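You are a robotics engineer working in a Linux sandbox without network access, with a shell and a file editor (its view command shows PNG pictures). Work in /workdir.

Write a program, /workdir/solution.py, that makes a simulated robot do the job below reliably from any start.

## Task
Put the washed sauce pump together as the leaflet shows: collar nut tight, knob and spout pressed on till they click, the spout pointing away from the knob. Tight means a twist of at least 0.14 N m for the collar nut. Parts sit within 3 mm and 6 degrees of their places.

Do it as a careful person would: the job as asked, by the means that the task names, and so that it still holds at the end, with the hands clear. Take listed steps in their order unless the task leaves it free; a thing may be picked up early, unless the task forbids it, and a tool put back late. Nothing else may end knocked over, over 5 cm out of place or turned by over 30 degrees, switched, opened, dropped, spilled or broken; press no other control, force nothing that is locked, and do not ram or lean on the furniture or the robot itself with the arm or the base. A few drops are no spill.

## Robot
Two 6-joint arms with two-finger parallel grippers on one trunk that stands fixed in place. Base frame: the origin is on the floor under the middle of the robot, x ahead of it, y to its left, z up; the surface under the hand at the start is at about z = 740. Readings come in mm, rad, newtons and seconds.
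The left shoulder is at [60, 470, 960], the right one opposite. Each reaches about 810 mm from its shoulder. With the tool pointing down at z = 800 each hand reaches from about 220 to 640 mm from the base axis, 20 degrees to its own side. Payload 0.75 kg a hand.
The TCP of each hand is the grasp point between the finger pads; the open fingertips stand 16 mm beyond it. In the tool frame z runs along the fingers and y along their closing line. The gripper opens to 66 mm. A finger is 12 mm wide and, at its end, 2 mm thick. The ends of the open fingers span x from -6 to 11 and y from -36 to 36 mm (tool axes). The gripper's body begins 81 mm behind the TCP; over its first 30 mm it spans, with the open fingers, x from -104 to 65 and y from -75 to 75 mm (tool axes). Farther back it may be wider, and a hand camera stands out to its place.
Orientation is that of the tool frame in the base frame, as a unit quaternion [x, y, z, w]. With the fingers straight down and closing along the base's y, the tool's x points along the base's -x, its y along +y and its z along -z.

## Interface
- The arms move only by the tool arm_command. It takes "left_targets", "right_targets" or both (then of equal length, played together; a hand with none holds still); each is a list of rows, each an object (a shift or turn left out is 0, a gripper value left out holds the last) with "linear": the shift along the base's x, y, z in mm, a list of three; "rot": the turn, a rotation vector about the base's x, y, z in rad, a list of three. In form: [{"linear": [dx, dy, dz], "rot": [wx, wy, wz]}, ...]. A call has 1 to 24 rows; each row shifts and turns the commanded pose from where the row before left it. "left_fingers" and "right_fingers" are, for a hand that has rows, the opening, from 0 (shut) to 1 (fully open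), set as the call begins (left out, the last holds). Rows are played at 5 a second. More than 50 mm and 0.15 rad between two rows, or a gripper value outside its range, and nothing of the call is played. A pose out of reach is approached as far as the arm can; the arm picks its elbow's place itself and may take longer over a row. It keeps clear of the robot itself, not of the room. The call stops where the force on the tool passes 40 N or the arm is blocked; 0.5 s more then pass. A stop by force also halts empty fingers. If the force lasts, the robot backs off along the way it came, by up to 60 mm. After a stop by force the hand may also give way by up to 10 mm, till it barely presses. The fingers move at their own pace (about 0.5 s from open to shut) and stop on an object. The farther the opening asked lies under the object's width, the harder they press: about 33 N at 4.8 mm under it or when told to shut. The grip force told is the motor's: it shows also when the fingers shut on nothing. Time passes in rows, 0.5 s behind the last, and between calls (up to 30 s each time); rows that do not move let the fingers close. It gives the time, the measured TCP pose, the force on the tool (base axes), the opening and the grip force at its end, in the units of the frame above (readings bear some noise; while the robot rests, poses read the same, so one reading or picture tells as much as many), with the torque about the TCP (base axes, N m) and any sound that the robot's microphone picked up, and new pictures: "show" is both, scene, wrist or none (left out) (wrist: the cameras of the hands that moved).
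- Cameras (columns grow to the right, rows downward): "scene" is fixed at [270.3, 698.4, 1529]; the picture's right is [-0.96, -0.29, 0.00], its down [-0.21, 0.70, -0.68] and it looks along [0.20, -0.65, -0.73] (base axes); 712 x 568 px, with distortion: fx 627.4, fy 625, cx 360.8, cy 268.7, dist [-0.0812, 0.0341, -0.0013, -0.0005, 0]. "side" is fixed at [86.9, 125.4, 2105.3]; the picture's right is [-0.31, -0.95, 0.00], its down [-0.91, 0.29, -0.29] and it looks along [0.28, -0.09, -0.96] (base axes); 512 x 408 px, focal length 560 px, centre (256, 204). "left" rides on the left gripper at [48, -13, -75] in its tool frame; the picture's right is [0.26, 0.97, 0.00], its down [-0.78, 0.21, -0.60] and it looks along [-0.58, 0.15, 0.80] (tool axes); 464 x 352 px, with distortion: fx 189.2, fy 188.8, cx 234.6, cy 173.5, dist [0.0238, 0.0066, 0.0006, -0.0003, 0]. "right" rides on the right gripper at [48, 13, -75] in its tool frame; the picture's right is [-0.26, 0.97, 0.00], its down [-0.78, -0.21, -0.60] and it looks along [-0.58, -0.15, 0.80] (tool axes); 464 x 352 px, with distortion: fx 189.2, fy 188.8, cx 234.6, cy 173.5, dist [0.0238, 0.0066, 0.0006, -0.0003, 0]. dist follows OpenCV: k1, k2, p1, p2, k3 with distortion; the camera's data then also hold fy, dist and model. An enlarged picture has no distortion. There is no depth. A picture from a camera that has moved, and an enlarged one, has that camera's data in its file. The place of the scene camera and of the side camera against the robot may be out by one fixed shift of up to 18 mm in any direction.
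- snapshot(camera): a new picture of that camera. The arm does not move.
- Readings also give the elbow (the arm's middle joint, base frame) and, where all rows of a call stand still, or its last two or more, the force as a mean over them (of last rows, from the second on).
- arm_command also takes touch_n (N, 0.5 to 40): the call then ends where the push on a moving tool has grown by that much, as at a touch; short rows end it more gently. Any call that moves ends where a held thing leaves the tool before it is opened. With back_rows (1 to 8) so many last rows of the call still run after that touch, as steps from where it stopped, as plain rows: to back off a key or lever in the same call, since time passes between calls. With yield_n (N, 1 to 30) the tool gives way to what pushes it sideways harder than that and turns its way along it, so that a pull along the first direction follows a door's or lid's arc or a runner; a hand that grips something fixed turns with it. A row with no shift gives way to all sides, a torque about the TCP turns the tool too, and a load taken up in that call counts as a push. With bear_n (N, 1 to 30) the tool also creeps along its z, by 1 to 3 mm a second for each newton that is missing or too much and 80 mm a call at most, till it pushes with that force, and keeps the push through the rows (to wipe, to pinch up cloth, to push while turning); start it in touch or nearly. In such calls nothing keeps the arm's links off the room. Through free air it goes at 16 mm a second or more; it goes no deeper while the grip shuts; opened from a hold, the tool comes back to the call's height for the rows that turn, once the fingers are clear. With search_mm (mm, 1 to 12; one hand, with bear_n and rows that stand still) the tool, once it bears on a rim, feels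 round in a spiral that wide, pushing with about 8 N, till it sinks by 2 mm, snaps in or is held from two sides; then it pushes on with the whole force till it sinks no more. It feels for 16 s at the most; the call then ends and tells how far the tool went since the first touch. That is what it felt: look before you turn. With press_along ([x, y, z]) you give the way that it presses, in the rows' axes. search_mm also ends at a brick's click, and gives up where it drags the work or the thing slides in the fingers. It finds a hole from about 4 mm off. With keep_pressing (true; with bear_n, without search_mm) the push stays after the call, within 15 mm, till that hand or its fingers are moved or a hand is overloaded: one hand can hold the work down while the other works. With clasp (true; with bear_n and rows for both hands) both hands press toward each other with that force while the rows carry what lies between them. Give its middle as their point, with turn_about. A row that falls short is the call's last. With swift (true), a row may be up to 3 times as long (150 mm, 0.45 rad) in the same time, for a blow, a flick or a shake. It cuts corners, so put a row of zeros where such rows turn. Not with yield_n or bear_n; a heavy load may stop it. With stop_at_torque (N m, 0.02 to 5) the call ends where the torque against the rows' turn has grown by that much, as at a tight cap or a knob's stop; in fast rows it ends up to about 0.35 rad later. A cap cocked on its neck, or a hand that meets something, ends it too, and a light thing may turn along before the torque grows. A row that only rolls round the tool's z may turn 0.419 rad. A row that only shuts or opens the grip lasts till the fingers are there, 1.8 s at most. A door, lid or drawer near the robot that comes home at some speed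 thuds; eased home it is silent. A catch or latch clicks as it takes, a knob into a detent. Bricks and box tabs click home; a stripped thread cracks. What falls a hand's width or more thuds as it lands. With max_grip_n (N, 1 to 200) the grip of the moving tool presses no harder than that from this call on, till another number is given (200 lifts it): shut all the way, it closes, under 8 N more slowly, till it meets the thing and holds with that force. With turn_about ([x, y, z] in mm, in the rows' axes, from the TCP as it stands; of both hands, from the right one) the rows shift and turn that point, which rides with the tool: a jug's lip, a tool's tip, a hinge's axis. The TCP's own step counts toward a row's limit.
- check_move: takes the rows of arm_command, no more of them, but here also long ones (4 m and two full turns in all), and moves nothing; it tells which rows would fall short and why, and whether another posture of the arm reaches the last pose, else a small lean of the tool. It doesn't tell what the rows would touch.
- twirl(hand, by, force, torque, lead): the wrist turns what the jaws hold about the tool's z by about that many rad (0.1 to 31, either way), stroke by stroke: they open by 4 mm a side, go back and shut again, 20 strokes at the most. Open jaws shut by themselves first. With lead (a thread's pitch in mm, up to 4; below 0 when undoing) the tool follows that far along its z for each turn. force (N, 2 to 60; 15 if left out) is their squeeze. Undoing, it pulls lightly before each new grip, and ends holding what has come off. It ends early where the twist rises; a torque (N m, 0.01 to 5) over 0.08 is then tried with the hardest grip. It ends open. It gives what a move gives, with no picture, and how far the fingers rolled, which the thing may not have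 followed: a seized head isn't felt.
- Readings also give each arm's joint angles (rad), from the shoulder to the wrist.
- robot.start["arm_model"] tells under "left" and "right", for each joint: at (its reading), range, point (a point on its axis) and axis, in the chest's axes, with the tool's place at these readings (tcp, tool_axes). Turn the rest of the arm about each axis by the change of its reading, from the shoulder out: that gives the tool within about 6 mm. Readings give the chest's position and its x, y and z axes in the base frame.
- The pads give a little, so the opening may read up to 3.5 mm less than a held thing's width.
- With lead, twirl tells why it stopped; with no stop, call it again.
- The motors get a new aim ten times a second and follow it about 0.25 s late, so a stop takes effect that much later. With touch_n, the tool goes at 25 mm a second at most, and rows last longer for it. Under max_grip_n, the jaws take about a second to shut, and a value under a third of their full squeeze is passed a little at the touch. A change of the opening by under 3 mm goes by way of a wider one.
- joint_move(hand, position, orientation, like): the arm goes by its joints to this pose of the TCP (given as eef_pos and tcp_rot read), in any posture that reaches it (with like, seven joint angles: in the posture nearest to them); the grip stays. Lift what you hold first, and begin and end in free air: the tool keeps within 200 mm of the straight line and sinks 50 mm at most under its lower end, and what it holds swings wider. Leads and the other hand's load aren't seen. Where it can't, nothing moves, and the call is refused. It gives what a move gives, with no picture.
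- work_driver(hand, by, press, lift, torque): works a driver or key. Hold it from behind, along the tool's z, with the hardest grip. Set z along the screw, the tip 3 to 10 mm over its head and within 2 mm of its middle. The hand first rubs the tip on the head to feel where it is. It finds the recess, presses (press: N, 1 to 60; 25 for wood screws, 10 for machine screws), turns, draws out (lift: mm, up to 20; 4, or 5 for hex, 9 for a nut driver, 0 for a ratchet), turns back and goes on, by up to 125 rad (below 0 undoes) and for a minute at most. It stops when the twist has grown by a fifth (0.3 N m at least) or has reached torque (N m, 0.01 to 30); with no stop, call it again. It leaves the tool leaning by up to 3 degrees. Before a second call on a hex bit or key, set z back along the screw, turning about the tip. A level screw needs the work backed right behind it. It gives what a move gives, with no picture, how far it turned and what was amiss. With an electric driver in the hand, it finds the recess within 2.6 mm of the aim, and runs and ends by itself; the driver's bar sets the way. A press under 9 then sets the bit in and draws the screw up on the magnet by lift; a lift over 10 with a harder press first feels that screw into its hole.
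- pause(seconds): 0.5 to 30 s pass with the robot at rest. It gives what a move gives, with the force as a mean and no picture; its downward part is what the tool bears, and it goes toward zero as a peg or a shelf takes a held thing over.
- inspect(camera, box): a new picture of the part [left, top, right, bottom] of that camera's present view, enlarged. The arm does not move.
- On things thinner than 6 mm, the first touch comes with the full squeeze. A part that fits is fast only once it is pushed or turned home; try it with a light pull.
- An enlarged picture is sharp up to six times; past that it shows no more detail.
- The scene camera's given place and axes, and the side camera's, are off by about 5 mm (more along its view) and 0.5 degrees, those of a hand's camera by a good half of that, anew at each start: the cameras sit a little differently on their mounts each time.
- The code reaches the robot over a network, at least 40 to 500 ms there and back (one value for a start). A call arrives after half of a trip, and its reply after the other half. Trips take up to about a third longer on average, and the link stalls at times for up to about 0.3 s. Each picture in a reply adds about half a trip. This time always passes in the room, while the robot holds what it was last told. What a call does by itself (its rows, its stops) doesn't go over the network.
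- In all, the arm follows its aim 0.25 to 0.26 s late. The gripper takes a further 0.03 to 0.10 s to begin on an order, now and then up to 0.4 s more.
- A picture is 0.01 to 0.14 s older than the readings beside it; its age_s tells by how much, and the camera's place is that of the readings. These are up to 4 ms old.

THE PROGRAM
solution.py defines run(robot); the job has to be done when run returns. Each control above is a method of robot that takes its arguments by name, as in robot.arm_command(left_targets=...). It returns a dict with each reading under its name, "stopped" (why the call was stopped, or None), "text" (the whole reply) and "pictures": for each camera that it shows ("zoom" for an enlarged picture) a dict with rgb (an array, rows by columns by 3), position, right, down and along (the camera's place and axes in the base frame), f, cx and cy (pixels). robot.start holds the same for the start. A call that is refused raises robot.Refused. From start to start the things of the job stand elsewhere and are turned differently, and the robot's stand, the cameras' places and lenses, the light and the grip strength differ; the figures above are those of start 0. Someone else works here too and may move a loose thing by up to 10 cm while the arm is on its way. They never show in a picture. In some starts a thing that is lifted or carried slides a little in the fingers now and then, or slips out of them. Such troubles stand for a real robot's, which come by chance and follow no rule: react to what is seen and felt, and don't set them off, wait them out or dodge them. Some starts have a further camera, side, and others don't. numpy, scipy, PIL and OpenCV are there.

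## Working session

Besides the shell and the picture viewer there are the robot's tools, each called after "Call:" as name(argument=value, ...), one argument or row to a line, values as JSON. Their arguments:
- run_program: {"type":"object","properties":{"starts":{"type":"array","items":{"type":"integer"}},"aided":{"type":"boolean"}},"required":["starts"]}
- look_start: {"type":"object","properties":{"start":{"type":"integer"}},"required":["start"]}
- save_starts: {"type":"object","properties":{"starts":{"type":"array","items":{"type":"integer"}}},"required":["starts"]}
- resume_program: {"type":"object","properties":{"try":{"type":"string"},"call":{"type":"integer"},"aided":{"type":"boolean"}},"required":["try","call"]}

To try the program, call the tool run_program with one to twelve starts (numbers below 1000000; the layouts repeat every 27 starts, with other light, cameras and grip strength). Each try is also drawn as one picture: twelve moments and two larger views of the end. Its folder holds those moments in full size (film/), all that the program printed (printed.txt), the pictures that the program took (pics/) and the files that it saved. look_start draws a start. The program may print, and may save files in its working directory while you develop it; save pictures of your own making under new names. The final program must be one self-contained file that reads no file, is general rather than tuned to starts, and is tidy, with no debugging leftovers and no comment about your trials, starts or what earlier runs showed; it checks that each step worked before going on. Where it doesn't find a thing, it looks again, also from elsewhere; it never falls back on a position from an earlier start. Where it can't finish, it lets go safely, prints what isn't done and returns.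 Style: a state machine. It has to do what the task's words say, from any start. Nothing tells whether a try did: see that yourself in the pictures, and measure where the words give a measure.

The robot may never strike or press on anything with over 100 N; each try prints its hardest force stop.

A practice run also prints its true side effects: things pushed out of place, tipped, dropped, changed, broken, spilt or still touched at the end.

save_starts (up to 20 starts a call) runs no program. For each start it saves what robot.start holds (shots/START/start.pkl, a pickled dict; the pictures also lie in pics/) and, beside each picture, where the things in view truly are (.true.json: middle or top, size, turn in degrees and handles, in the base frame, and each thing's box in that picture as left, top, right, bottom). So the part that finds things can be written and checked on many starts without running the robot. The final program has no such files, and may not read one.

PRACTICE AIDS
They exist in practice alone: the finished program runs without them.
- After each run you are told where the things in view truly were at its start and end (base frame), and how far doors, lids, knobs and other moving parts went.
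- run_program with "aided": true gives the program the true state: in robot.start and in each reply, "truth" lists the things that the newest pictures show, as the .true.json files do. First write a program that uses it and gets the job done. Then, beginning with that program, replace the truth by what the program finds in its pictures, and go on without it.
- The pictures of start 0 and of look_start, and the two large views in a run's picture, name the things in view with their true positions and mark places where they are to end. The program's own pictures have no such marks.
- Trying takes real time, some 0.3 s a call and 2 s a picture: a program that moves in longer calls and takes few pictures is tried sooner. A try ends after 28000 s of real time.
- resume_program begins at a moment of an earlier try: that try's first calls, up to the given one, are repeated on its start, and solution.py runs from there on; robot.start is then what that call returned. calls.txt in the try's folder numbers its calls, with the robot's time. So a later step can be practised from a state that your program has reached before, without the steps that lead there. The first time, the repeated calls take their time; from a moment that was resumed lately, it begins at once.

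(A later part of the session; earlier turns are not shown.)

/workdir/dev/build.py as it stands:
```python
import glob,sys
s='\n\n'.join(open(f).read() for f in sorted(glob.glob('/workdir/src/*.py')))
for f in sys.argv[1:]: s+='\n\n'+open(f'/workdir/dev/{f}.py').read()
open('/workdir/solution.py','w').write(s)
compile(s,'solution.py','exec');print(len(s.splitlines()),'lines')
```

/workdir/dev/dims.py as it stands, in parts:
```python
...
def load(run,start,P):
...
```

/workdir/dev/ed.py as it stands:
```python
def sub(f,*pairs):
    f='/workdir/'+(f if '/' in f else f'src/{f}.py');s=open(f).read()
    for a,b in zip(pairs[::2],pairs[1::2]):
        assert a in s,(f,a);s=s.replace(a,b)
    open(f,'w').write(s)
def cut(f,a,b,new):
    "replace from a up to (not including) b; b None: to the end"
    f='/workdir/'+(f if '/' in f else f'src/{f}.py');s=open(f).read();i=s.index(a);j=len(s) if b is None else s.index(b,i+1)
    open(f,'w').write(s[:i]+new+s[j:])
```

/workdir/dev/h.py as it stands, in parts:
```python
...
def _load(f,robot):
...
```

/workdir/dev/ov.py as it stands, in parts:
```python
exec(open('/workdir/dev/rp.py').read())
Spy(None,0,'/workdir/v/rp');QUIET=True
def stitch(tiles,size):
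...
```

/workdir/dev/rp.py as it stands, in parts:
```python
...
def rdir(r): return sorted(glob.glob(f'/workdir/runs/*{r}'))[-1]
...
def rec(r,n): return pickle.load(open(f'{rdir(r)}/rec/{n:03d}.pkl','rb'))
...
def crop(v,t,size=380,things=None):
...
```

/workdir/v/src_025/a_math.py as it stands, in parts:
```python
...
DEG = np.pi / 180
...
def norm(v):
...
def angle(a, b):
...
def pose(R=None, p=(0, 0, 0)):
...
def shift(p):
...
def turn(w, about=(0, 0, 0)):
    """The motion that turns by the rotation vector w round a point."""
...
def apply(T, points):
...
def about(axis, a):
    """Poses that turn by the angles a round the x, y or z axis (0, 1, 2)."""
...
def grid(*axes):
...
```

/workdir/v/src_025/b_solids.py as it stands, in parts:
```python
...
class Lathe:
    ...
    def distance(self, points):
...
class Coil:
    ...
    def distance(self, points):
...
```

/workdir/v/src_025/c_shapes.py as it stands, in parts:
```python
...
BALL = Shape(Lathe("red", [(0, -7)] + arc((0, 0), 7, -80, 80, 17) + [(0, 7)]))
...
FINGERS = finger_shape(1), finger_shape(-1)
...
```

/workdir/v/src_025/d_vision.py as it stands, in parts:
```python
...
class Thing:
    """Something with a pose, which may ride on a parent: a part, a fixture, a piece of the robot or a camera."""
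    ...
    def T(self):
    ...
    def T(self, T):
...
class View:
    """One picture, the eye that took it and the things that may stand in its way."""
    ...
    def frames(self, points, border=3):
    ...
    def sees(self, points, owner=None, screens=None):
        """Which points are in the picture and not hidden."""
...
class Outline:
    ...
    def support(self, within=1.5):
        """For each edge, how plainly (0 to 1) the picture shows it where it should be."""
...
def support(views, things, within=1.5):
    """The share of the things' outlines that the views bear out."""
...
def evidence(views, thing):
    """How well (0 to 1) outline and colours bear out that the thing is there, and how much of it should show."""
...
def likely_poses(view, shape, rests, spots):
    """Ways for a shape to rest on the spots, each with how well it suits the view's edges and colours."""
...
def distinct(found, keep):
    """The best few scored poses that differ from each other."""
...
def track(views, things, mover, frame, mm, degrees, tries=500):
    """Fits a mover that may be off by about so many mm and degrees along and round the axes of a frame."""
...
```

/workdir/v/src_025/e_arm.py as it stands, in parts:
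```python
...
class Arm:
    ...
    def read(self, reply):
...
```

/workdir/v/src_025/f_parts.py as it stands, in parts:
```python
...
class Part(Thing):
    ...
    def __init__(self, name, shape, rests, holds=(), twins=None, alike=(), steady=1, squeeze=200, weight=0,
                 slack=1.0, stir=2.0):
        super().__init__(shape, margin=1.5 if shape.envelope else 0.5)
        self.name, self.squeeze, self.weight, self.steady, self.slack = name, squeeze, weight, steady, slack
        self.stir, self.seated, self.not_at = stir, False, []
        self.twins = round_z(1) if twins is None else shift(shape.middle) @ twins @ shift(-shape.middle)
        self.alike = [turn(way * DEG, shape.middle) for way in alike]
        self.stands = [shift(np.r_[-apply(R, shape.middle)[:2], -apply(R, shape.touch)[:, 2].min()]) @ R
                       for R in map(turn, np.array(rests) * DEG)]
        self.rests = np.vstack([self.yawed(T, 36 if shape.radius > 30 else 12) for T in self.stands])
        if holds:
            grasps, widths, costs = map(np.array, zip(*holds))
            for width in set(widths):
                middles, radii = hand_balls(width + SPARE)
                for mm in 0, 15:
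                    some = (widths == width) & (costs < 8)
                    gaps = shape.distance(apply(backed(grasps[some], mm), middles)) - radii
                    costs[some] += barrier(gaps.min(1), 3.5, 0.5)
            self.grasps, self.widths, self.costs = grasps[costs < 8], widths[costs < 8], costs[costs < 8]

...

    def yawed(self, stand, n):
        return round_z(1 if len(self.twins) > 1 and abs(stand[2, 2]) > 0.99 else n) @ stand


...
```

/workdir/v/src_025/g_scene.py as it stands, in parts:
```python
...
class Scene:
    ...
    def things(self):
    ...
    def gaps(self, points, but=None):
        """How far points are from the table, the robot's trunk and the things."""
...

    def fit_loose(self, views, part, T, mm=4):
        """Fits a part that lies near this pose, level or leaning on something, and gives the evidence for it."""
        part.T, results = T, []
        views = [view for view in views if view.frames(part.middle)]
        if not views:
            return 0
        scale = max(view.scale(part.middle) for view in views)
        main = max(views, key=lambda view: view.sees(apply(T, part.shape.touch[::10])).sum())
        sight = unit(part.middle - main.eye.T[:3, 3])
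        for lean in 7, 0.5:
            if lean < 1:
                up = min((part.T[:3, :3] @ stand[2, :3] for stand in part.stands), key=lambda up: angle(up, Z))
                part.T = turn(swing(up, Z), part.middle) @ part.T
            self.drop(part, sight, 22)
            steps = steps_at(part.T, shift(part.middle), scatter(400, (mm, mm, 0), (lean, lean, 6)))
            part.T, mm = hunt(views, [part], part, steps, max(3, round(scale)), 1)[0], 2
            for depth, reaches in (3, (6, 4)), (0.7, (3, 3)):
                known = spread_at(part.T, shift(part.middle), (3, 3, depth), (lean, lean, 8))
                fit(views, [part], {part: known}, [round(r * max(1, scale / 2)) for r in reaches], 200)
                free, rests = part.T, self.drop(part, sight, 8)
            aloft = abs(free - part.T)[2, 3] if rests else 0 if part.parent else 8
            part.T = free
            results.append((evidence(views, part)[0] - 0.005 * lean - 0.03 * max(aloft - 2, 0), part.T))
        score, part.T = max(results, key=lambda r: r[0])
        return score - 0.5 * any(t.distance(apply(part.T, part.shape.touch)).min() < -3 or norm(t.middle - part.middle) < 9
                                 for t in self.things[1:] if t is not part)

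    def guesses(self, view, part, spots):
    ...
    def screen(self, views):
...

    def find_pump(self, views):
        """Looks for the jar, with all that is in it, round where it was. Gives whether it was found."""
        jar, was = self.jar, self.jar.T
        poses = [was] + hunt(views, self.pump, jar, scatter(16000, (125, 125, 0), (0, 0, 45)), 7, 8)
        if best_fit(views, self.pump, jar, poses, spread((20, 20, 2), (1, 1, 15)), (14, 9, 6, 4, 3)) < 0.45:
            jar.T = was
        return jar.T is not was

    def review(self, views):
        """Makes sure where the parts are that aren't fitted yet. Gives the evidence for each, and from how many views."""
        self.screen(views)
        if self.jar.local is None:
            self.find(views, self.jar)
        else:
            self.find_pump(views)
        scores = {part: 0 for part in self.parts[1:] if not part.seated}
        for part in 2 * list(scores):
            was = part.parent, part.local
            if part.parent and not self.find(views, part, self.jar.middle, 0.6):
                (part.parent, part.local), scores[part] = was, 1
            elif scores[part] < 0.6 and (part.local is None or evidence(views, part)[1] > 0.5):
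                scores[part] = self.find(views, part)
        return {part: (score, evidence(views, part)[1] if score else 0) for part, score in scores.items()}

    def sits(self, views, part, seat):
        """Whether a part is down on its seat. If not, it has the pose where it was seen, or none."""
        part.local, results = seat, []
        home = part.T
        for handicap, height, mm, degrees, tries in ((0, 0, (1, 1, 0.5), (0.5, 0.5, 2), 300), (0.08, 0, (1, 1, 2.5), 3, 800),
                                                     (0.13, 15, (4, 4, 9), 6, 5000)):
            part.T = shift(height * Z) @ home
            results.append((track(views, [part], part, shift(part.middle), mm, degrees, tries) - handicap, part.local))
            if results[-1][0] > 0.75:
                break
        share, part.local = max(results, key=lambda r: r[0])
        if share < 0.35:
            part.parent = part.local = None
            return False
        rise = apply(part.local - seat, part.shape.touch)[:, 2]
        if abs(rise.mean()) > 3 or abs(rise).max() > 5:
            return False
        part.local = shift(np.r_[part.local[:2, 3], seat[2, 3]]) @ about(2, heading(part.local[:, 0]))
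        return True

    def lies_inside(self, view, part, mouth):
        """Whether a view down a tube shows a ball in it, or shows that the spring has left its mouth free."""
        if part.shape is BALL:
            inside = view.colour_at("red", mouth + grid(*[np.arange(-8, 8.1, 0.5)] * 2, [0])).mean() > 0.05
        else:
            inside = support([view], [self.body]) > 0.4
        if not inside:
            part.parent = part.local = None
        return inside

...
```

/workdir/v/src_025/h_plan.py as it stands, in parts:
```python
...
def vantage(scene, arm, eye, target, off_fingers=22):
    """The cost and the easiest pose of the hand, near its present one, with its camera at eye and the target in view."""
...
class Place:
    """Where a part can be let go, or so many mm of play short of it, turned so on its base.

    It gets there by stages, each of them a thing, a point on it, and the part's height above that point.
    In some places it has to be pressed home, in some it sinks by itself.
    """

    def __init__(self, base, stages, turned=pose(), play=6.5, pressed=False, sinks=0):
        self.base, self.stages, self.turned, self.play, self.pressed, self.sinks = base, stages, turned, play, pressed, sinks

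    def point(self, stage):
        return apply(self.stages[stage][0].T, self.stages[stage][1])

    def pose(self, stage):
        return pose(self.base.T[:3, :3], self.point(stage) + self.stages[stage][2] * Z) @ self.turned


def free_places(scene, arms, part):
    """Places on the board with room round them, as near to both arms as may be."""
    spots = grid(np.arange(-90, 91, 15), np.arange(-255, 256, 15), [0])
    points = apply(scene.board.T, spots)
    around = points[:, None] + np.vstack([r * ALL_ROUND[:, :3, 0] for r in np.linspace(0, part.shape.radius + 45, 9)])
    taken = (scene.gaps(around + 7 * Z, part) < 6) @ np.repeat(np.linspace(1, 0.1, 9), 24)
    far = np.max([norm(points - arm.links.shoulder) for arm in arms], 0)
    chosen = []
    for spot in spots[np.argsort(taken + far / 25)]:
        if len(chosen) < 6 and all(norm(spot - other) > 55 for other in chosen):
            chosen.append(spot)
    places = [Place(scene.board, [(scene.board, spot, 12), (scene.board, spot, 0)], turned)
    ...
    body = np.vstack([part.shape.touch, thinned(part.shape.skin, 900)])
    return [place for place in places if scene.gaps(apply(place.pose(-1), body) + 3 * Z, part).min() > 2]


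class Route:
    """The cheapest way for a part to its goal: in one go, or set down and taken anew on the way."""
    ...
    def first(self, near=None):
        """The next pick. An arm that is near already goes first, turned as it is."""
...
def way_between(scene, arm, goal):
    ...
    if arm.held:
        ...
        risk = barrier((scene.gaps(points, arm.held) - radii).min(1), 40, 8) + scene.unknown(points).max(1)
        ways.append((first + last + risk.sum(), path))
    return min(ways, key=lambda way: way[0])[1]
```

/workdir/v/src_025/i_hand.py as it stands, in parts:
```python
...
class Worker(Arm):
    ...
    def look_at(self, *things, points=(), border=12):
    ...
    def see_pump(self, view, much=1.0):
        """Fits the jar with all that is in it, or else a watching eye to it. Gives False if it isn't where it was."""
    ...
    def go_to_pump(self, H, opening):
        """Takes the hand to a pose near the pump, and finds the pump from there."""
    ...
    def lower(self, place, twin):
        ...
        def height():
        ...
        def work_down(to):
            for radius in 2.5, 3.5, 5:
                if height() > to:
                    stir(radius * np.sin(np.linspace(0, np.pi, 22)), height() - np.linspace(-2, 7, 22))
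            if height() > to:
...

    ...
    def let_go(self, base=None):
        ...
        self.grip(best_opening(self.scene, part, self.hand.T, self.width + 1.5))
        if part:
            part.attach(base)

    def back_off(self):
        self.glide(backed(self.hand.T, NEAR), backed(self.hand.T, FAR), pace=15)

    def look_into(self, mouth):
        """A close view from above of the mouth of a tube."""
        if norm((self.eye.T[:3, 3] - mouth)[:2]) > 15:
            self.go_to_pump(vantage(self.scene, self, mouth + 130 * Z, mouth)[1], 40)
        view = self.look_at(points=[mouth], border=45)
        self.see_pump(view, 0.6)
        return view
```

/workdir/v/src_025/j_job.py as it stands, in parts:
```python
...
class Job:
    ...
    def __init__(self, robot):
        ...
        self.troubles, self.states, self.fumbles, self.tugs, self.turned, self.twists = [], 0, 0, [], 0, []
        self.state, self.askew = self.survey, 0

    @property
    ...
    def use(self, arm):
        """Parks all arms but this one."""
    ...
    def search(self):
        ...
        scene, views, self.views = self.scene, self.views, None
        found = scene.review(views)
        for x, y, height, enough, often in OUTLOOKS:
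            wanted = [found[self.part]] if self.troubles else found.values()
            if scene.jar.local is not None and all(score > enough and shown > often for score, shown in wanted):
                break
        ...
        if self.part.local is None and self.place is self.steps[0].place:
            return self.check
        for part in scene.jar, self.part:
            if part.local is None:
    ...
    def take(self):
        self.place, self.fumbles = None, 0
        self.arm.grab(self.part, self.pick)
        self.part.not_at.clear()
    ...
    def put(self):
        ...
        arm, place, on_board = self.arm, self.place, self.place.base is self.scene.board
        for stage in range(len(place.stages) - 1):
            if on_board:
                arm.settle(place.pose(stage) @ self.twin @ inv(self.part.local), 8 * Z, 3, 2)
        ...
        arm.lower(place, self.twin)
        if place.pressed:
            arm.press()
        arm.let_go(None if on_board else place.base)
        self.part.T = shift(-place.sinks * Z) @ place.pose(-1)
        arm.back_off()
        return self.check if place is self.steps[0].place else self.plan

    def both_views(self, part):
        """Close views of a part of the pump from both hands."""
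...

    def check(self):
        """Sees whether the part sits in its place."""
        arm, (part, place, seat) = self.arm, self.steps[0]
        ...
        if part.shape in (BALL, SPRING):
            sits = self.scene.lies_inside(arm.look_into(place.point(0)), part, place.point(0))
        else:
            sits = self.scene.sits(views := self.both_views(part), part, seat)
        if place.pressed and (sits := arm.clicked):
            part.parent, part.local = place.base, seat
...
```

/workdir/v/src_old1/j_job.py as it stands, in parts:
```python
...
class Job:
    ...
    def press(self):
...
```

```bash
cd /workdir && python3 - <<'E'
import sys;sys.path.insert(0,'dev')
from ed import *
sub('g_scene','''        views = [view for view in views if view.frames(part.middle)]
''','''        views = [view for view in views if view.frames(apply(T, part.shape.touch)).mean() > 0.15]
''',
'''    def sits(self, views, part, seat):''','''    def sits(self, views, part, seat, least=0.4):''',
'''        if share < 0.35:
            part.parent = part.local = None
            return False''','''        if share < least:
            part.parent = part.local = None
            return False''',
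'''shows a ball in it, or shows that the spring has left its mouth free."""''','''shows a ball or the spring in it."""''',
'''            inside = support([view], [self.body]) > 0.4
''','''            inside = support([view], [part], 1.2) > 0.46
''')
sub('i_hand','''            for radius in 2.5, 3.5, 5:
                if height() > to:
''','''            for radius in 2.5, 3.5, 5:
                if height() > to and place.base is not self.scene.board:
''')
cut('i_hand','''
    def look_into(''',None,'')
sub('h_plan','''    In some places it has to be pressed home, in some it sinks by itself.
''','''    In some places it has to be pressed home, in some it sinks by itself. A cramped place has a cost.
''',
'''play=6.5, pressed=False, sinks=0):
        self.base, self.stages, self.turned, self.play, self.pressed, self.sinks = base, stages, turned, play, pressed, sinks
''','''play=6.5, pressed=False, sinks=0):
        self.base, self.stages, self.turned, self.play, self.pressed, self.sinks = base, stages, turned, play, pressed, sinks
        self.cost = 0
''',
'''    return [place for place in places if scene.gaps(apply(place.pose(-1), body) + 3 * Z, part).min() > 2]
''','''    sideways = about(2, 2.4 * np.arange(len(body)))[:, :3, 0]
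    for place in places:
        for room, place.cost in (20, 0), (11, 2), (4, 10), (0, np.inf):
            if scene.gaps(apply(place.pose(-1), body) + 3 * Z + room * sideways, part).min() > 2:
                break
    return [place for place in places if place.cost < np.inf]
''',
'''        if place.pressed:
            cost +=''','''        cost += place.cost
        if place.pressed:
            cost +=''')
sub('j_job','''        self.state, self.askew = self.survey, 0
''','''        self.state, self.lowered, self.askew = self.survey, False, 0
''',
'''            return self.check
        for part in scene.jar, self.part:''','''            self.place = None
            return self.check
        for part in scene.jar, self.part:''',
'''        self.place, self.fumbles = None, 0
''','''        self.place, self.lowered, self.fumbles = None, False, 0
''',
'''        for stage in range(len(place.stages) - 1):
''','''        place.cost += 10 * on_board
        for stage in range(len(place.stages) - 1):
''',
'''        if place.pressed:
            arm.press()
''','''        self.lowered = place is self.steps[0].place
        if place.pressed:
            arm.press()
''',
'''        return self.check if place is self.steps[0].place else self.plan''','''        return self.check if self.lowered else self.plan''',
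'''    def check(self):
''','''    def look_into(self, mouth):
        """A close view down a tube, from the hand that gets above its mouth most easily."""
        if norm((self.arm.eye.T[:3, 3] - mouth)[:2]) > 15:
            choices = {arm: vantage(self.scene, arm, mouth + 130 * Z, mouth) for arm in self.arms}
            self.use(min(choices, key=lambda arm: choices[arm][0] + 3 * (arm is not self.arm)))
            self.arm.go_to_pump(choices[self.arm][1], 40)
        view = self.arm.look_at(points=[mouth], border=45)
        self.arm.see_pump(view, 0.6)
        return view

    def check(self):
''',
'''arm.look_into(place.point(0))''','''self.look_into(place.point(0))''',
'''self.both_views(part), part, seat)''','''self.both_views(part), part, seat, 0.4 if self.lowered else 0.62)''')
E
grep -n "self.arm\b" src/j_job.py | head -40; W=170 dev/tb 025_start68 'DROP|review' | head -12;  W=170 dev/tb 025_start42 'DROP|review' | head -12; W=170 dev/tb 025_start66 'DROP|review' | head -12;W=170 dev/tb 025_start29 'DROP|review' | head -12
```

```text
38:        self.scene = self.views = self.steps = self.route = self.pick = self.arm = self.place = self.twin = self.stroke = None
63:        self.arm = arm
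151:            self.arm.go_to_pump(backed(H, FAR), pick.width + 16)
153:        view = self.arm.travel(backed(H, FAR), pick.width + 16)
154:        if scene.fit_closely(self.arm.look_at(part, border=18), part) < 0.4:
159:        self.pick = pick = self.route.first(self.arm)
160:        change = step_to(self.arm.hand.T, backed(part.T @ pick.twin @ pick.grasp, FAR))
163:        return self.take if pick.arm is self.arm and norm(change[:3]) < 30 and norm(change[3:]) < 0.4 else self.approach
167:        self.arm.grab(self.part, self.pick)
173:        arm, scene = self.arm, self.scene
187:        arm, place, on_board = self.arm, self.place, self.place.base is self.scene.board
212:        if norm((self.arm.eye.T[:3, 3] - mouth)[:2]) > 15:
214:            self.use(min(choices, key=lambda arm: choices[arm][0] + 3 * (arm is not self.arm)))
215:            self.arm.go_to_pump(choices[self.arm][1], 40)
216:        view = self.arm.look_at(points=[mouth], border=45)
217:        self.arm.see_pump(view, 0.6)
222:        arm, (part, place, seat) = self.arm, self.steps[0]
251:        arm, nut, (grasp, stroke) = self.arm, self.part, self.stroke
281:            self.arm.see_pump(self.arm.orient(), 2)
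286:        arm, nut = self.arm, self.part
303:        arm = self.arm
== 025_start68 1035 CHECK ball right t=2729 real=5189 cpu=1725 mem=486
 0 DROPS {'lid': 3, 'knob': 4, 'spring': 4}
 18 review 2 86/1.8 66/1.2 82/1.8 82/2.0 79/1.9 79/1.9 68/2.0 88/2.0 83/1.5 90/2.0 82/1.0
 36 review 4 86/2.6 70/1.8 82/2.4 79/2.5 80/2.9 80/3.1 51/3.0 79/3.0 82/1.6 91/4.0 90/3.0
 67 review 2 84/1.8 62/1.2 82/1.8 79/1.9 79/1.9 79/1.9 64/2.0 90/2.0 85/2.0 90/2.0 86/1.0
 82 review 4 85/2.6 68/1.8 82/2.5 79/2.6 80/2.9 84/3.1 48/3.0 75/3.0 87/3.0 92/4.0 88/3.1
100 review 6 84/3.6 68/1.8 82/2.6 79/2.5 80/2.9 81/5.0 49/3.0 80/2.9 88/4.9 92/4.1 86/3.2
176 INJECTED DROP lid [392. 101. 797.] 0.00
176 TROUBLE the held thing left the tool
   176 true [385 99 768] t0 y-44 mine [392. 101. 797.]
196 review 2 86/1.9 82/1.9 81/1.9 79/1.9 80/1.9 68/2.0 80/1.4 86/2.0 90/2.0 90/2.0
207 TROUBLE the right arm was stopped in row 9 (right hand): the held thing left the tool; the commanded pose is now the measured one
== 025_start42 618 TAKE collar nut right t=1322 real=3992 cpu=754 mem=427
 0 DROPS {'lid': 2, 'pump body': 2, 'collar nut': 4, 'knob': 2, 'spout': 2}
 15 review 2 85/1.9 71/1.2 74/1.5 81/2.0 79/1.8 82/1.8 72/2.0 89/2.0 88/2.0 90/2.0 89/2.0
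 34 review 4 85/2.8 74/2.2 77/2.3 80/2.7 81/2.8 81/2.7 72/2.0 87/2.5 89/3.0 91/3.0 89/2.0
 46 INJECTED DROP pump body [524. -329. 836.] 0.00
 46 TROUBLE the held thing left the tool
    46 true [510 -328 771] t89 y-137 mine [524. -329. 836.]
 64 review 2 86/1.9 74/1.0 75/1.6 80/2.0 80/1.8 81/1.9 74/2.0 86/2.0 88/2.0 90/2.0 89/2.0
 80 review 4 87/2.8 79/1.6 71/2.2 80/2.9 83/2.8 83/2.7 73/2.6 85/3.2 89/3.0 90/2.9 88/2.0
153 INJECTED DROP lid [552. -104. 965.] 0.00
153 TROUBLE the held thing left the tool
   153 true [566 -43 820] t52 y-94 mine [552. -104. 965.]
== 025_start66 665 APPROACH collar nut  t=1419 real=4019 cpu=858 mem=448
 0 DROPS {'lid': 2, 'collar nut': 2, 'knob': 2}
 15 review 2 80/1.9 68/1.4 74/1.6 78/1.9 82/2.0 68/2.0 69/2.0 91/2.0 90/2.0 89/2.0 89/2.0
114 INJECTED DROP lid [659. 135. 975.] 0.00
114 TROUBLE the held thing left the tool
   114 true [659 156 820] t56 y-98 mine [659. 135. 975.]
132 review 2 0/0.0 75/1.6 78/2.0 82/2.0 68/2.0 64/2.0 90/1.9 91/2.0 89/2.0 90/2.0
149 review 4 0/0.0 81/3.2 80/3.8 83/2.9 66/3.5 69/3.2 88/3.0 90/3.0 91/3.0 91/4.0
169 review 6 0/0.0 80/3.9 80/4.0 83/2.9 66/3.5 70/3.2 89/3.3 90/4.0 91/3.0 91/4.0
186 review 8 0/0.0 81/4.4 81/4.4 82/3.7 65/3.5 69/3.3 88/4.2 91/5.0 90/4.0 90/5.0
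205 review 10 0/0.0 82/4.4 81/4.4 82/3.7 66/3.5 69/3.2 89/4.3 90/5.0 89/4.1 91/5.0
234 TROUBLE the pump is not where it was
== 025_start29 513 SEARCH pump body  t=1604 real=4759 cpu=1803 mem=402
 0 DROPS {'knob': 1, 'spout': 2, 'ring': 2}
 6 review 1 79/0.9 64/0.6 72/0.8 80/1.0 83/1.0 77/1.0 71/1.0 85/0.9 85/1.0 86/1.0 85/1.0
 24 review 3 79/1.8 75/1.1 76/1.3 80/2.1 80/2.3 71/2.6 56/3.0 90/2.0 89/2.0 90/3.0 89/2.0
 55 TROUBLE the pump body is not where it was
    55 true [415 17 804] t46 y-51 mine None
 63 review 1 76/0.9 0/0.0 75/0.8 78/1.0 51/1.0 79/1.0 56/1.0 85/1.0 85/0.9 0/0.0 86/1.0
 78 review 3 80/1.8 0/0.0 73/1.2 77/2.1 64/2.2 74/2.6 55/3.0 90/2.0 89/1.9 0/0.0 89/2.0
 96 review 5 80/2.1 0/0.0 73/1.3 77/3.0 66/2.3 74/2.6 57/3.6 90/2.8 89/2.8 0/0.0 90/3.0
113 review 7 82/3.0 0/0.0 74/1.2 77/4.0 74/3.3 74/2.6 57/3.6 88/3.8 85/3.9 0/0.0 90/4.0
131 review 9 82/4.0 0/0.0 73/1.3 76/4.0 75/3.6 73/2.6 57/3.6 86/4.7 86/4.1 0/0.0 90/3.9
131 TROUBLE the pump body is nowhere to be seen
```

```bash
cd /workdir && dev/lg 025_start68 198 212; W=100 dev/tb 025_start68 'review' | sed -n 12,20p; W=100 dev/tb 025_start42 'review' | sed -n 9,30p; ls runs/025_start66/dbg | grep jpg | tr '\n' ' ' | cut -c1-700; python3 dev/show.py 025_start66 2 900 132 149 025_start29:63 025_start29:78
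```

```text
199 orient 0.86 [1. -0.2 0.5][0.2 -0.4 -0.] at [433. 41. 845.] pitch 23
200 loose lid 0.80 62 [0.2 -0. -0.6][-0.1 0.7 0.]
200 loose lid 0.59 36 [0.2 0.1 -0.2][-0. 0. 0.1]
200 pick 0.62 right 4
200 TAKE lid right t=412
201 settle 1 [-0.7 1.9 2.3]
202 track lid 0.93 [-0. -0.3 -0.7][0.1 -0.1 0.]
203 settle 1 [-0.7 -0.7 -1.]
204 grip 2.90 32.70 [0.9 -0.2 0.] F [-9. -12.8 3.8]
206 track lid 0.86 [0.5 0.4 -0.4][-0.3 -0.4 0.]
206 CARRY lid right t=421
207 ! stopped in row 9 (right hand): the held thing left the tool; the commanded pose is now the measured one
207 TROUBLE the right arm was stopped in row 9 (right hand): the held thing left the tool; the commanded pose is now the measured one
207 true [459 93 814] t47 y-80 mine [457. 58. 985.]
207 RECOVER lid right t=424
208 grip 17.00 0.00 [-3.5 4.5 0.6] F [-4.7 -6.6 -1.6]
209 SURVEY lid right t=427
228 review 2 0/0.0 81/1.7 80/2.0 78/1.9 80/1.9 71/2.0 90/2.0 86/2.0 90/2.0 90/2.0
243 review 4 0/0.0 82/2.5 79/2.6 80/2.9 81/3.1 52/2.9 79/3.0 86/3.0 91/4.0 91/4.0
259 review 6 0/0.0 81/2.5 80/2.6 80/2.9 80/5.0 52/2.9 77/3.0 85/4.9 90/4.3 91/4.0
276 review 8 0/0.0 81/2.5 78/3.6 81/3.9 80/5.0 51/2.9 78/3.0 87/4.9 91/5.3 91/5.0
295 review 10 0/0.0 83/2.5 78/4.5 81/4.1 80/5.7 53/3.0 80/3.0 85/5.1 90/6.3 90/6.0
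329 TROUBLE the pump is not where it was
   329 true [390 -42 766] t0 y90 [520 0 887] t39 y-79 mine [528. 7. 887.]
406 TROUBLE the ball doesn't sit in its place
   406 true [544 -81 767] t40 y-152 [519 4 787] t125 y-30 mine None
   153 true [566 -43 820] t52 y-94 mine [552. -104. 965.]
171 review 2 0/0.0 76/1.6 81/1.9 80/1.8 82/1.9 73/2.0 87/2.0 88/2.0 90/2.0 88/2.0
187 review 4 0/0.0 74/2.2 80/2.7 83/2.8 81/2.8 72/2.6 80/3.4 89/3.0 91/3.0 89/2.0
204 review 6 0/0.0 73/2.1 79/2.8 83/3.2 81/2.9 73/2.6 82/4.3 89/3.0 91/4.0 88/2.0
221 review 8 46/0.6 72/2.7 78/3.6 85/4.2 80/3.1 73/2.9 85/5.2 90/4.0 91/4.0 88/2.0
255 review 2 0/0.0 75/1.6 80/2.0 79/1.8 78/1.8 78/2.0 86/1.9 89/2.0 90/2.0 88/2.0
271 review 4 0/0.0 70/2.1 79/2.7 83/2.8 79/2.7 75/2.6 86/3.2 89/3.0 91/3.0 88/2.0
288 review 6 0/0.0 73/2.1 80/2.7 82/3.2 77/2.9 75/2.7 87/4.1 89/3.0 91/4.0 88/2.0
305 review 8 0/0.0 73/2.8 78/3.5 85/4.2 77/3.0 75/3.1 87/5.1 90/4.0 91/4.0 88/2.0
324 review 10 0/0.0 72/2.8 75/4.4 85/4.4 78/3.2 76/3.1 88/6.1 89/4.0 92/5.0 88/2.0
355 TROUBLE the pump is not where it was
   355 true [390 -242 766] t0 y90 [519 -65 875] t31 y166 mine [530. -64. 876.]
495 TROUBLE the pump is not where it was
   495 true [525 -66 962] t0 y109 mine [534. -67. 961.]
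499 TROUBLE the held thing left the tool
   499 true [493 -68 864] t68 y102 mine [520. -66. 997.]
508 TROUBLE the pump is not where it was
   508 true [493 -68 864] t68 y102 mine [527. -67. 872.]
526 review 2 100/1.5 80/1.9 81/1.8 86/1.9 89/2.0
532 TROUBLE the pump is not where it was
   532 true [493 -68 864] t68 y102 mine [525. -65. 873.]
549 review 2 100/1.5 81/2.0 80/1.8 87/1.9 87/2.0
006.jpg 015.jpg 017.jpg 019.jpg 020.jpg 022.jpg 026.jpg 028.jpg 039.jpg 041.jpg 042.jpg 044.jpg 048.jpg 051.jpg 054.jpg 055.jpg 056.jpg 057.jpg 059.jpg 060.jpg 064.jpg 065.jpg 071.jpg 072.jpg 078.jpg 079.jpg 085.jpg 086.jpg 091.jpg 092.jpg 097.jpg 098.jpg 104.jpg 105.jpg 107.jpg 111.jpg 123.jpg 132.jpg 135.jpg 139.jpg 145.jpg 149.jpg 155.jpg 159.jpg 165.jpg 169.jpg 174.jpg 178.jpg 182.jpg 186.jpg 191.jpg 195.jpg 201.jpg 205.jpg 208.jpg 209.jpg 211.jpg 212.jpg 213.jpg 214.jpg 219.jpg 220.jpg 222.jpg 226.jpg 229.jpg 231.jpg 232.jpg 233.jpg 234.jpg 237.jpg 239.jpg 240.jpg 241.jpg 242.jpg 244.jpg 245.jpg 247.jpg 248.jpg 253.jpg 254.jpg 259.jpg 260.jpg 262.jpg 266.jpg 269.jpg 271.jpg 272.jpg 273.
```

View /workdir/v/a.png

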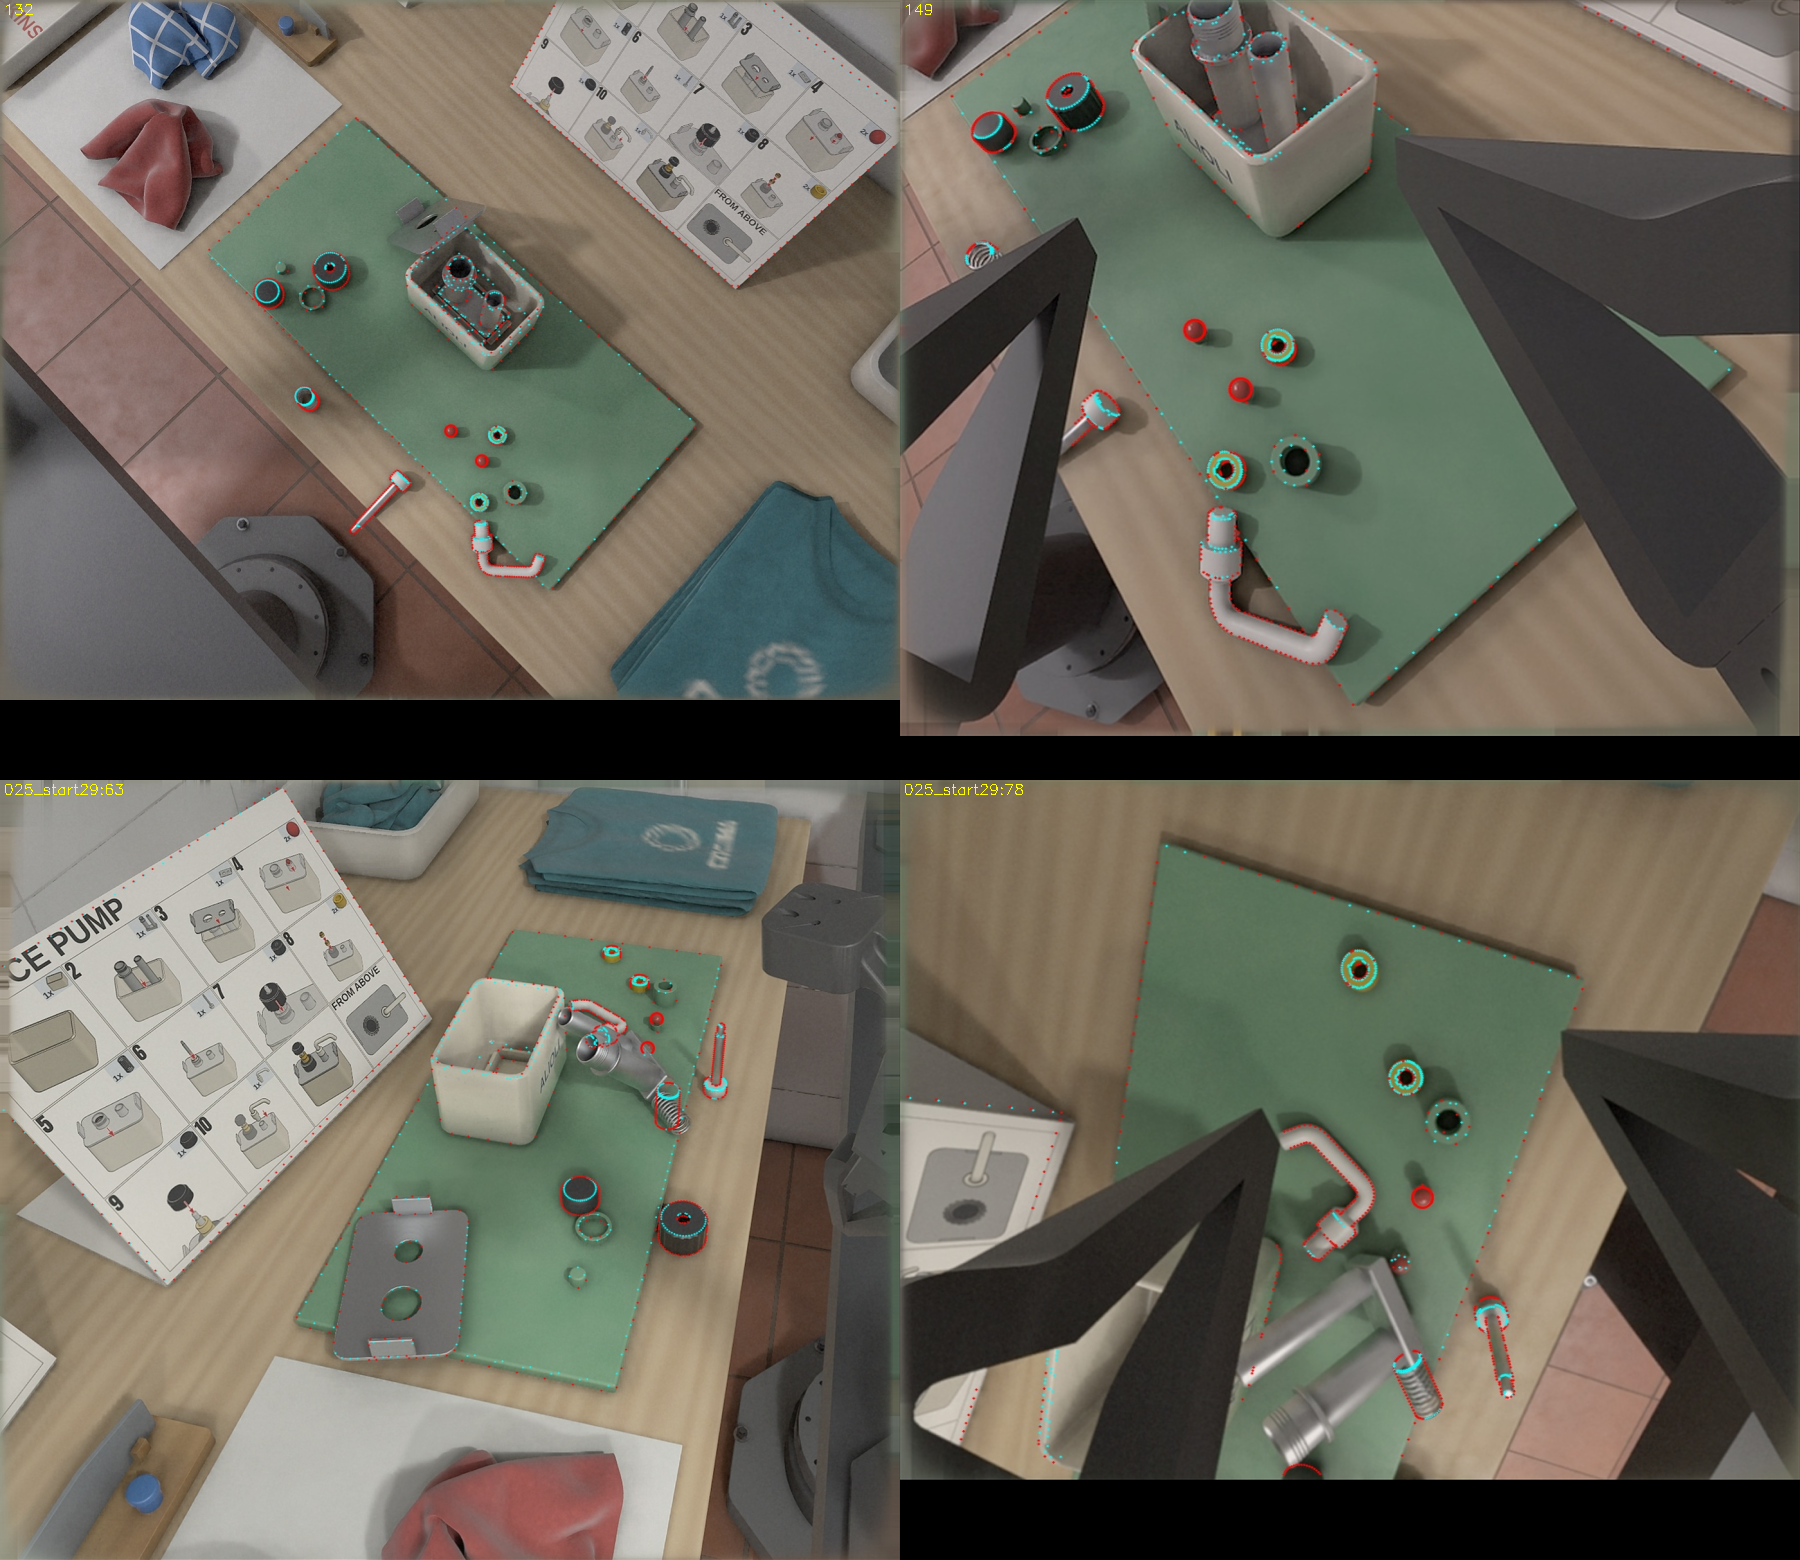

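```bash
cd /workdir && cat >> dev/ov.py <<'E'
def later_survey(r,a,b):
    "views taken in calls a+1..b and the job as it was at the survey that began at a"
    d=rdir(r);job=_load(glob.glob(f'{d}/ck/{a:03d}_survey.pkl')[0],SPY);V=[];tiles=[]
    for n in range(a+1,b+1):
        nm,k,rp=rec(r,n)
        if rp.get('truth'): job.truth=rp['truth']
        if nm=='inspect':
            tiles.append(rp['pictures']['zoom'])
            if os.path.exists(f'{d}/dbg/{n:03d}.pkl'):
                S=pickle.load(open(f'{d}/dbg/{n:03d}.pkl','rb'));F=[Thing(s,T,None,1.2) for s,T in zip(FINGERS*2,S['fingers'])] if k['camera'] in('left','right') else []
                v=View(stitch(tiles,np.array(tiles[0]['rgb'].shape[1::-1])),Thing(None,S['eye']),F);v.cam=k['camera'];V.append(v);tiles=[]
    return job,V
E
python3 - <<'E'
import sys;sys.path.insert(0,'/workdir/dev')
from ed import *
sub('g_scene','''    def find_pump(self, views):
''','''    def find_tumbled(self, views, part):
        """Looks for a part that has come to lie any way up, on or against the jar. Gives whether it was found."""
        tilts = [about(axis, tilt * DEG) for axis in (0, 1) for tilt in range(-105, 106, 15)]
        tilts = tilts if len(part.twins) == 1 else about(0, np.arange(0, 181, 15) * DEG)
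        rests = np.vstack([part.yawed(part.standing(R), 30) for R in tilts])
        around = apply(self.jar.T, grid(np.arange(-160, 161, 4), np.arange(-136, 137, 4), [0]))
        results = [(0.5, None)]
        self.screen(views)
        for view, height in itertools.product(sorted(views, key=lambda view: -view.sees(around[::40] + 70 * Z).sum())[:4],
                                              (0, 50, 100)):
            spots = around[view.frames(around + height * Z)] + height * Z
            for part.T in distinct(likely_poses(view, part.shape, rests, spots), 4) if len(spots) else ():
                for mm, degrees, tries in ((2, 2, 13), 7, 4000), (1.5, 2.5, 800):
                    track(views, [part], part, pose(view.eye.T[:3, :3], part.middle), mm, degrees, tries)
                results.append((evidence(views, part)[0] - 0.5 * self.clashes(part), part.T))
            if max(result[0] for result in results) > 0.65:
                break
        part.local = max(results, key=lambda result: result[0])[1]
        self.results = results
        return part.local is not None

    def find_pump(self, views):
''',
'''        return score - 0.5 * any(t.distance(apply(part.T, part.shape.touch)).min() < -3 or norm(t.middle - part.middle) < 9
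                                 for t in self.things[1:] if t is not part)
''','''        return score - 0.5 * self.clashes(part)
''',
'''    def fit_loose(self''','''    def clashes(self, part):
        """Whether a part would take up the room of another thing."""
        return any(thing.distance(apply(part.T, part.shape.touch)).min() < -3 or norm(thing.middle - part.middle) < 9
                   for thing in self.things[1:] if thing is not part)

    def fit_loose(self''')
sub('f_parts','''        self.stands = [shift(np.r_[-apply(R, shape.middle)[:2], -apply(R, shape.touch)[:, 2].min()]) @ R
                       for R in map(turn, np.array(rests) * DEG)]
''','''        self.stands = [self.standing(turn(rest * DEG)) for rest in rests]
''','''    def yawed(self''','''    def standing(self, R):
        """The pose of the part, turned so, with its middle above the origin and its lowest point level with it."""
        return shift(np.r_[-apply(R, self.shape.middle)[:2], -apply(R, self.shape.touch)[:, 2].min()]) @ R

    def yawed(self''')
sub('j_job','''(sits := arm.clicked)''','''(sits := any(arm.clicked for arm in self.arms))''',
'''        arm, (part, place, seat) = self.arm, self.steps[0]
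        part.parent, part.local = place.base, seat
''','''        part, place, seat = self.steps[0]
        part.parent, part.local = place.base, seat
''')
E
for r in 025_start66 025_start42 025_start68 025_start29; do ls runs/$r/ck | grep survey | tr '\n' ' '; echo; done
cat > dev/t_tumble.py <<'E'
exec(open('/workdir/dev/ov.py').read())
cases={'66':(116,149),'42':(155,187),'68':(209,243),'29':(55,78)}
for c in sys.argv[1:]:
    r='025_start'+c;job,V=later_survey(r,*cases[c]);S=job.scene;p=job.part;S.screen(V);S.find_pump(V);p.parent=p.local=None;t=time.time()
    ok=S.find_tumbled(V,p)
    print(r,ok,'%.0fs'%(time.time()-t),[(x['centre'],x['tilt']) for x in job.truth if x['name'].endswith(p.name.split()[-1])])
    for s,T in S.results[1:]: print('%.2f'%s,apply(T,p.shape.middle).round(),'t%.0f'%(angle(T[:3,2],Z)/DEG),end=' | ')
    if ok:
        cv2.imwrite(f'v/t{c}.png',np.hstack([crop(v,p) for v in V]))
        for pl in job.steps: pl.place.cost=0
        R=Route(S,job.arms,p,job.steps[0].place,[]);k=R.first();print('\npick',k.cost,k.arm.name,(p.T@k.twin@k.grasp)[:3,2:].T)
E
(python3 dev/t_tumble.py 66 42 > v/o1.txt 2>&1 & python3 dev/t_tumble.py 68 29 > v/o2.txt 2>&1; wait; cat v/o1.txt v/o2.txt)
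```

```text
000_survey.pkl 116_survey.pkl 393_survey.pkl 470_survey.pkl 567_survey.pkl 589_survey.pkl 609_survey.pkl 629_survey.pkl 649_survey.pkl 
000_survey.pkl 048_survey.pkl 155_survey.pkl 239_survey.pkl 509_survey.pkl 533_survey.pkl 555_survey.pkl 577_survey.pkl 599_survey.pkl 
000_survey.pkl 048_survey.pkl 178_survey.pkl 209_survey.pkl 407_survey.pkl 499_survey.pkl 589_survey.pkl 679_survey.pkl 769_survey.pkl 859_survey.pkl 949_survey.pkl 
000_survey.pkl 056_survey.pkl 132_survey.pkl 207_survey.pkl 282_survey.pkl 357_survey.pkl 432_survey.pkl 507_survey.pkl 
025_start66 True 18s [([659.0, 156.0, 820.0], 56)]
-0.09 [616.  22. 781.] t46 | -0.32 [637.  51. 785.] t15 | -0.25 [634.  53. 791.] t15 | 0.23 [632.  42. 809.] t15 | 0.30 [623.  45. 833.] t18 | 0.30 [621.  20. 825.] t33 | 0.31 [624.  47. 833.] t11 | 0.23 [648.  31. 877.] t105 | 0.34 [619.  41. 872.] t16 | 0.26 [625.  39. 851.] t7 | 0.31 [590.  18. 925.] t72 | 0.30 [610.  35. 900.] t11 | 0.77 [653. 149. 821.] t56 | 0.77 [653. 149. 820.] t56 | 0.67 [653. 149. 821.] t56 | 0.66 [653. 149. 821.] t56 | 
pick 5.394743060268768 left [[  0.4  -0.8  -0.5]
 [647.6 121.8 890.8]]
025_start42 True 17s [([566.0, -43.0, 820.0], 52)]
-0.20 [ 547. -150.  802.] t67 | -0.50 [ 554. -147.  759.] t27 | -0.27 [ 563. -148.  773.] t9 | -0.29 [ 562. -153.  776.] t27 | 0.20 [ 526. -151.  826.] t27 | 0.36 [ 530. -148.  827.] t51 | 0.26 [ 502. -165.  873.] t68 | 0.40 [ 536. -147.  841.] t9 | 0.27 [ 513. -146.  898.] t52 | 0.20 [ 513. -151.  899.] t77 | 0.27 [542. -51. 906.] t53 | 0.24 [ 514. -156.  880.] t20 | 0.85 [576. -42. 820.] t52 | 0.85 [576. -42. 820.] t52 | 0.75 [576. -42. 820.] t52 | 0.75 [576. -42. 820.] t52 | 
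pick 6.020827815227912 right [[  0.8  -0.5  -0.3]
 [569.5 -77.2 887. ]]
025_start68 True 4s [([459.0, 93.0, 814.0], 47)]
0.86 [466.  99. 813.] t48 | 0.84 [466.  99. 813.] t47 | 0.74 [466.  99. 813.] t48 | 0.70 [466.  98. 813.] t46 | 
pick 5.094849407557134 right [[  1.   -0.1  -0.3]
 [464.8  54.1 873.4]]
Traceback (most recent call last):
  File "/workdir/dev/t_tumble.py", line 4, in <module>
    r='025_start'+c;job,V=later_survey(r,*cases[c]);S=job.scene;p=job.part;S.screen(V);S.find_pump(V);p.parent=p.local=None;t=time.time()
                          ~~~~~~~~~~~~^^^^^^^^^^^^^
  File "<string>", line 27, in later_survey
IndexError: list index out of range
```

```bash
cd /workdir && sed -i "s/(55,78)/(56,78)/" dev/t_tumble.py && python3 dev/t_tumble.py 29 | tail -3 | cut -c1-900; python3 - <<'E'
import sys;sys.path.insert(0,'/workdir/dev')
from ed import *
cut('g_scene','    def find_tumbled(','    def find_pump(','''    def find_tumbled(self, views, part, score):
        """Looks for a part lying any way up on or against the jar. Gives the evidence, if that is better than it was."""
        tilts = [about(axis, tilt * DEG) for axis in (0, 1) for tilt in range(-105, 106, 15)]
        tilts = tilts if len(part.twins) == 1 else about(0, np.arange(0, 181, 15) * DEG)
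        rests, results = np.vstack([part.yawed(part.standing(R), 30) for R in tilts]), [(score, part.local)]
        around = apply(self.jar.T, grid(np.arange(-160, 161, 4), np.arange(-136, 137, 4), [0]))
        clearest = sorted(views, key=lambda view: -view.sees(around[::40] + 70 * Z).sum())[:4]
        for height, view in itertools.product((0, 90, 45), clearest):
            spots = around[view.frames(around + height * Z)] + height * Z
            for part.T in distinct(likely_poses(view, part.shape, rests, spots), 4) if len(spots) else ():
                for doubt in ((2, 2, 13), 7, 4000), (1.5, 2.5, 800):
                    track(views, [part], part, pose(view.eye.T[:3, :3], part.middle), *doubt)
                if (score := evidence(views, part)[0]) > 0.55 and not self.clashes(part):
                    results.append((score, part.T))
            score, part.local = max(results, key=lambda result: result[0])
            if score > 0.65:
                break
        self.screen(views)
        return score

''')
sub('g_scene','def review(self, views):','def review(self, views, lost=None):',
'''        return {part: (score, evidence''','''        if lost and lost.shape is not BALL and scores[lost] < 0.6 and self.jar.local is not None:
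            scores[lost] = self.find_tumbled(views, lost, scores[lost])
        return {part: (score, evidence''')
sub('j_job','''        found = scene.review(views)
        for x''','''        lost = self.part if self.troubles else None
        found = scene.review(views, lost)
        for x''','''            wanted = [found[self.part]] if self.troubles else''','''            wanted = [found[lost]] if lost else''',
'''            found = scene.review(views)
''','''            found = scene.review(views, lost)
''',
'''            if part:
                part.local, over_goal = None, self.place is goal and norm((part.T - goal.pose(-1))[:2, 3]) < 15
            arm.back_off()
            if part and over_goal:
                return self.check
''','''            if part:
                over_goal = self.place is goal and norm((part.T - goal.pose(-1))[:2, 3]) < 15
                part.local, self.place = None, goal if over_goal else None
            arm.back_off()
            if part and self.place:
                return self.check
''')
sub('h_plan','''        ways.append((first + last + risk.sum(), path))''','''        ways.append(((first + last) * (3 if arm.held else 1) + risk.sum(), path))''')
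E
echo '{"troubles":5,"noside":0.4,"drops":0.2}' > dev/cfg.json; python3 dev/build.py h; python3 dev/t_plan.py 025_start29 2>&1 | tail -15
```

```text
0.68 [428.   9. 803.] t46 | -0.30 [581.  66. 798.] t97 | 0.20 [485.  79. 809.] t25 | -0.28 [571.  94. 805.] t111 | 
pick 1.9440616951731857 left [[ -0.2  -0.5  -0.8]
 [442.8  52.9 841.4]]
2550 lines
025_start29 [537.  43.]: Traceback (most recent call last):
  File "/workdir/dev/t_plan.py", line 7, in <module>
    rt=Route(W,J.arms,p,J.steps[0].place,J.perches());k=rt.first();A=k.arm;H=p.T@k.twin@k.grasp
  File "/workdir/src/h_plan.py", line 149, in __init__
    self.last, self.costs, self.rest, self.detour = self.costs_at(goal), {}, {goal: 0}, np.inf
                                                    ~~~~~~~~~~~~~^^^^^^
  File "/workdir/src/h_plan.py", line 165, in costs_at
    return self.place_costs(place, self.arms, self.part.grasps, self.part.widths, rough).min(-1) + 0.7 * rough
           ~~~~~~~~~~~~~~~~^^^^^^^^^^^^^^^^^^^^^^^^^^^^^^^^^^^^^^^^^^^^^^^^^^^^^^^^^^^^^
  File "/workdir/src/h_plan.py", line 170, in place_costs
    cost += place.cost
            ^^^^^^^^^^
AttributeError: 'Place' object has no attribute 'cost'
```

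```bash
cd /workdir && python3 - <<'E'
import sys;sys.path.insert(0,'/workdir/dev')
from ed import *
sub('h_plan','''        self.cost = 0
''','','''A cramped place has a cost.
    """
''','''A cramped place has a cost.
    """
    cost = 0
''')
E
python3 dev/build.py h; (python3 dev/t_plan.py 025_start29 025_start64 > v/o1.txt 2>&1 & python3 dev/t_plan.py 025_start42 023_start39 > v/o2.txt 2>&1; wait; cat v/o1.txt v/o2.txt)
```

```text
2550 lines
025_start29 [537.  43.]: 
  p body 5s r32 5.9 30>30 | l32 1.7 23>22
  spout  4s r24 8.0 28>-75 | r24 1.9 52>53
025_start64 [528.  52.]: 
  p body 4s r32 7.5 45>60 | l32 1.5 23>23
  ar nut 1s l45 160.2 55>68
  spout  6s r24 11.5 17>17 | r24 7.6 -43>60 | r24 2.0 60>60
025_start42 [ 535. -149.]: 
  p body 9s r32 13.0 31>29 | r23 7.0 31>-60 | r23 1.2 7>7
  lid    1s l4 3.9 7>7 | r4 0.4 23>22
  spout  3s r24 6.4 -37>68 | r24 1.0 30>30
023_start39 [622.  42.]: 
  p body 5s r23 7.2 30>30 | l32 3.3 45>45
  spout  7s r12 18.8 -29>99 | r12 10.5 60>60 | l24 3.0 67>67
```

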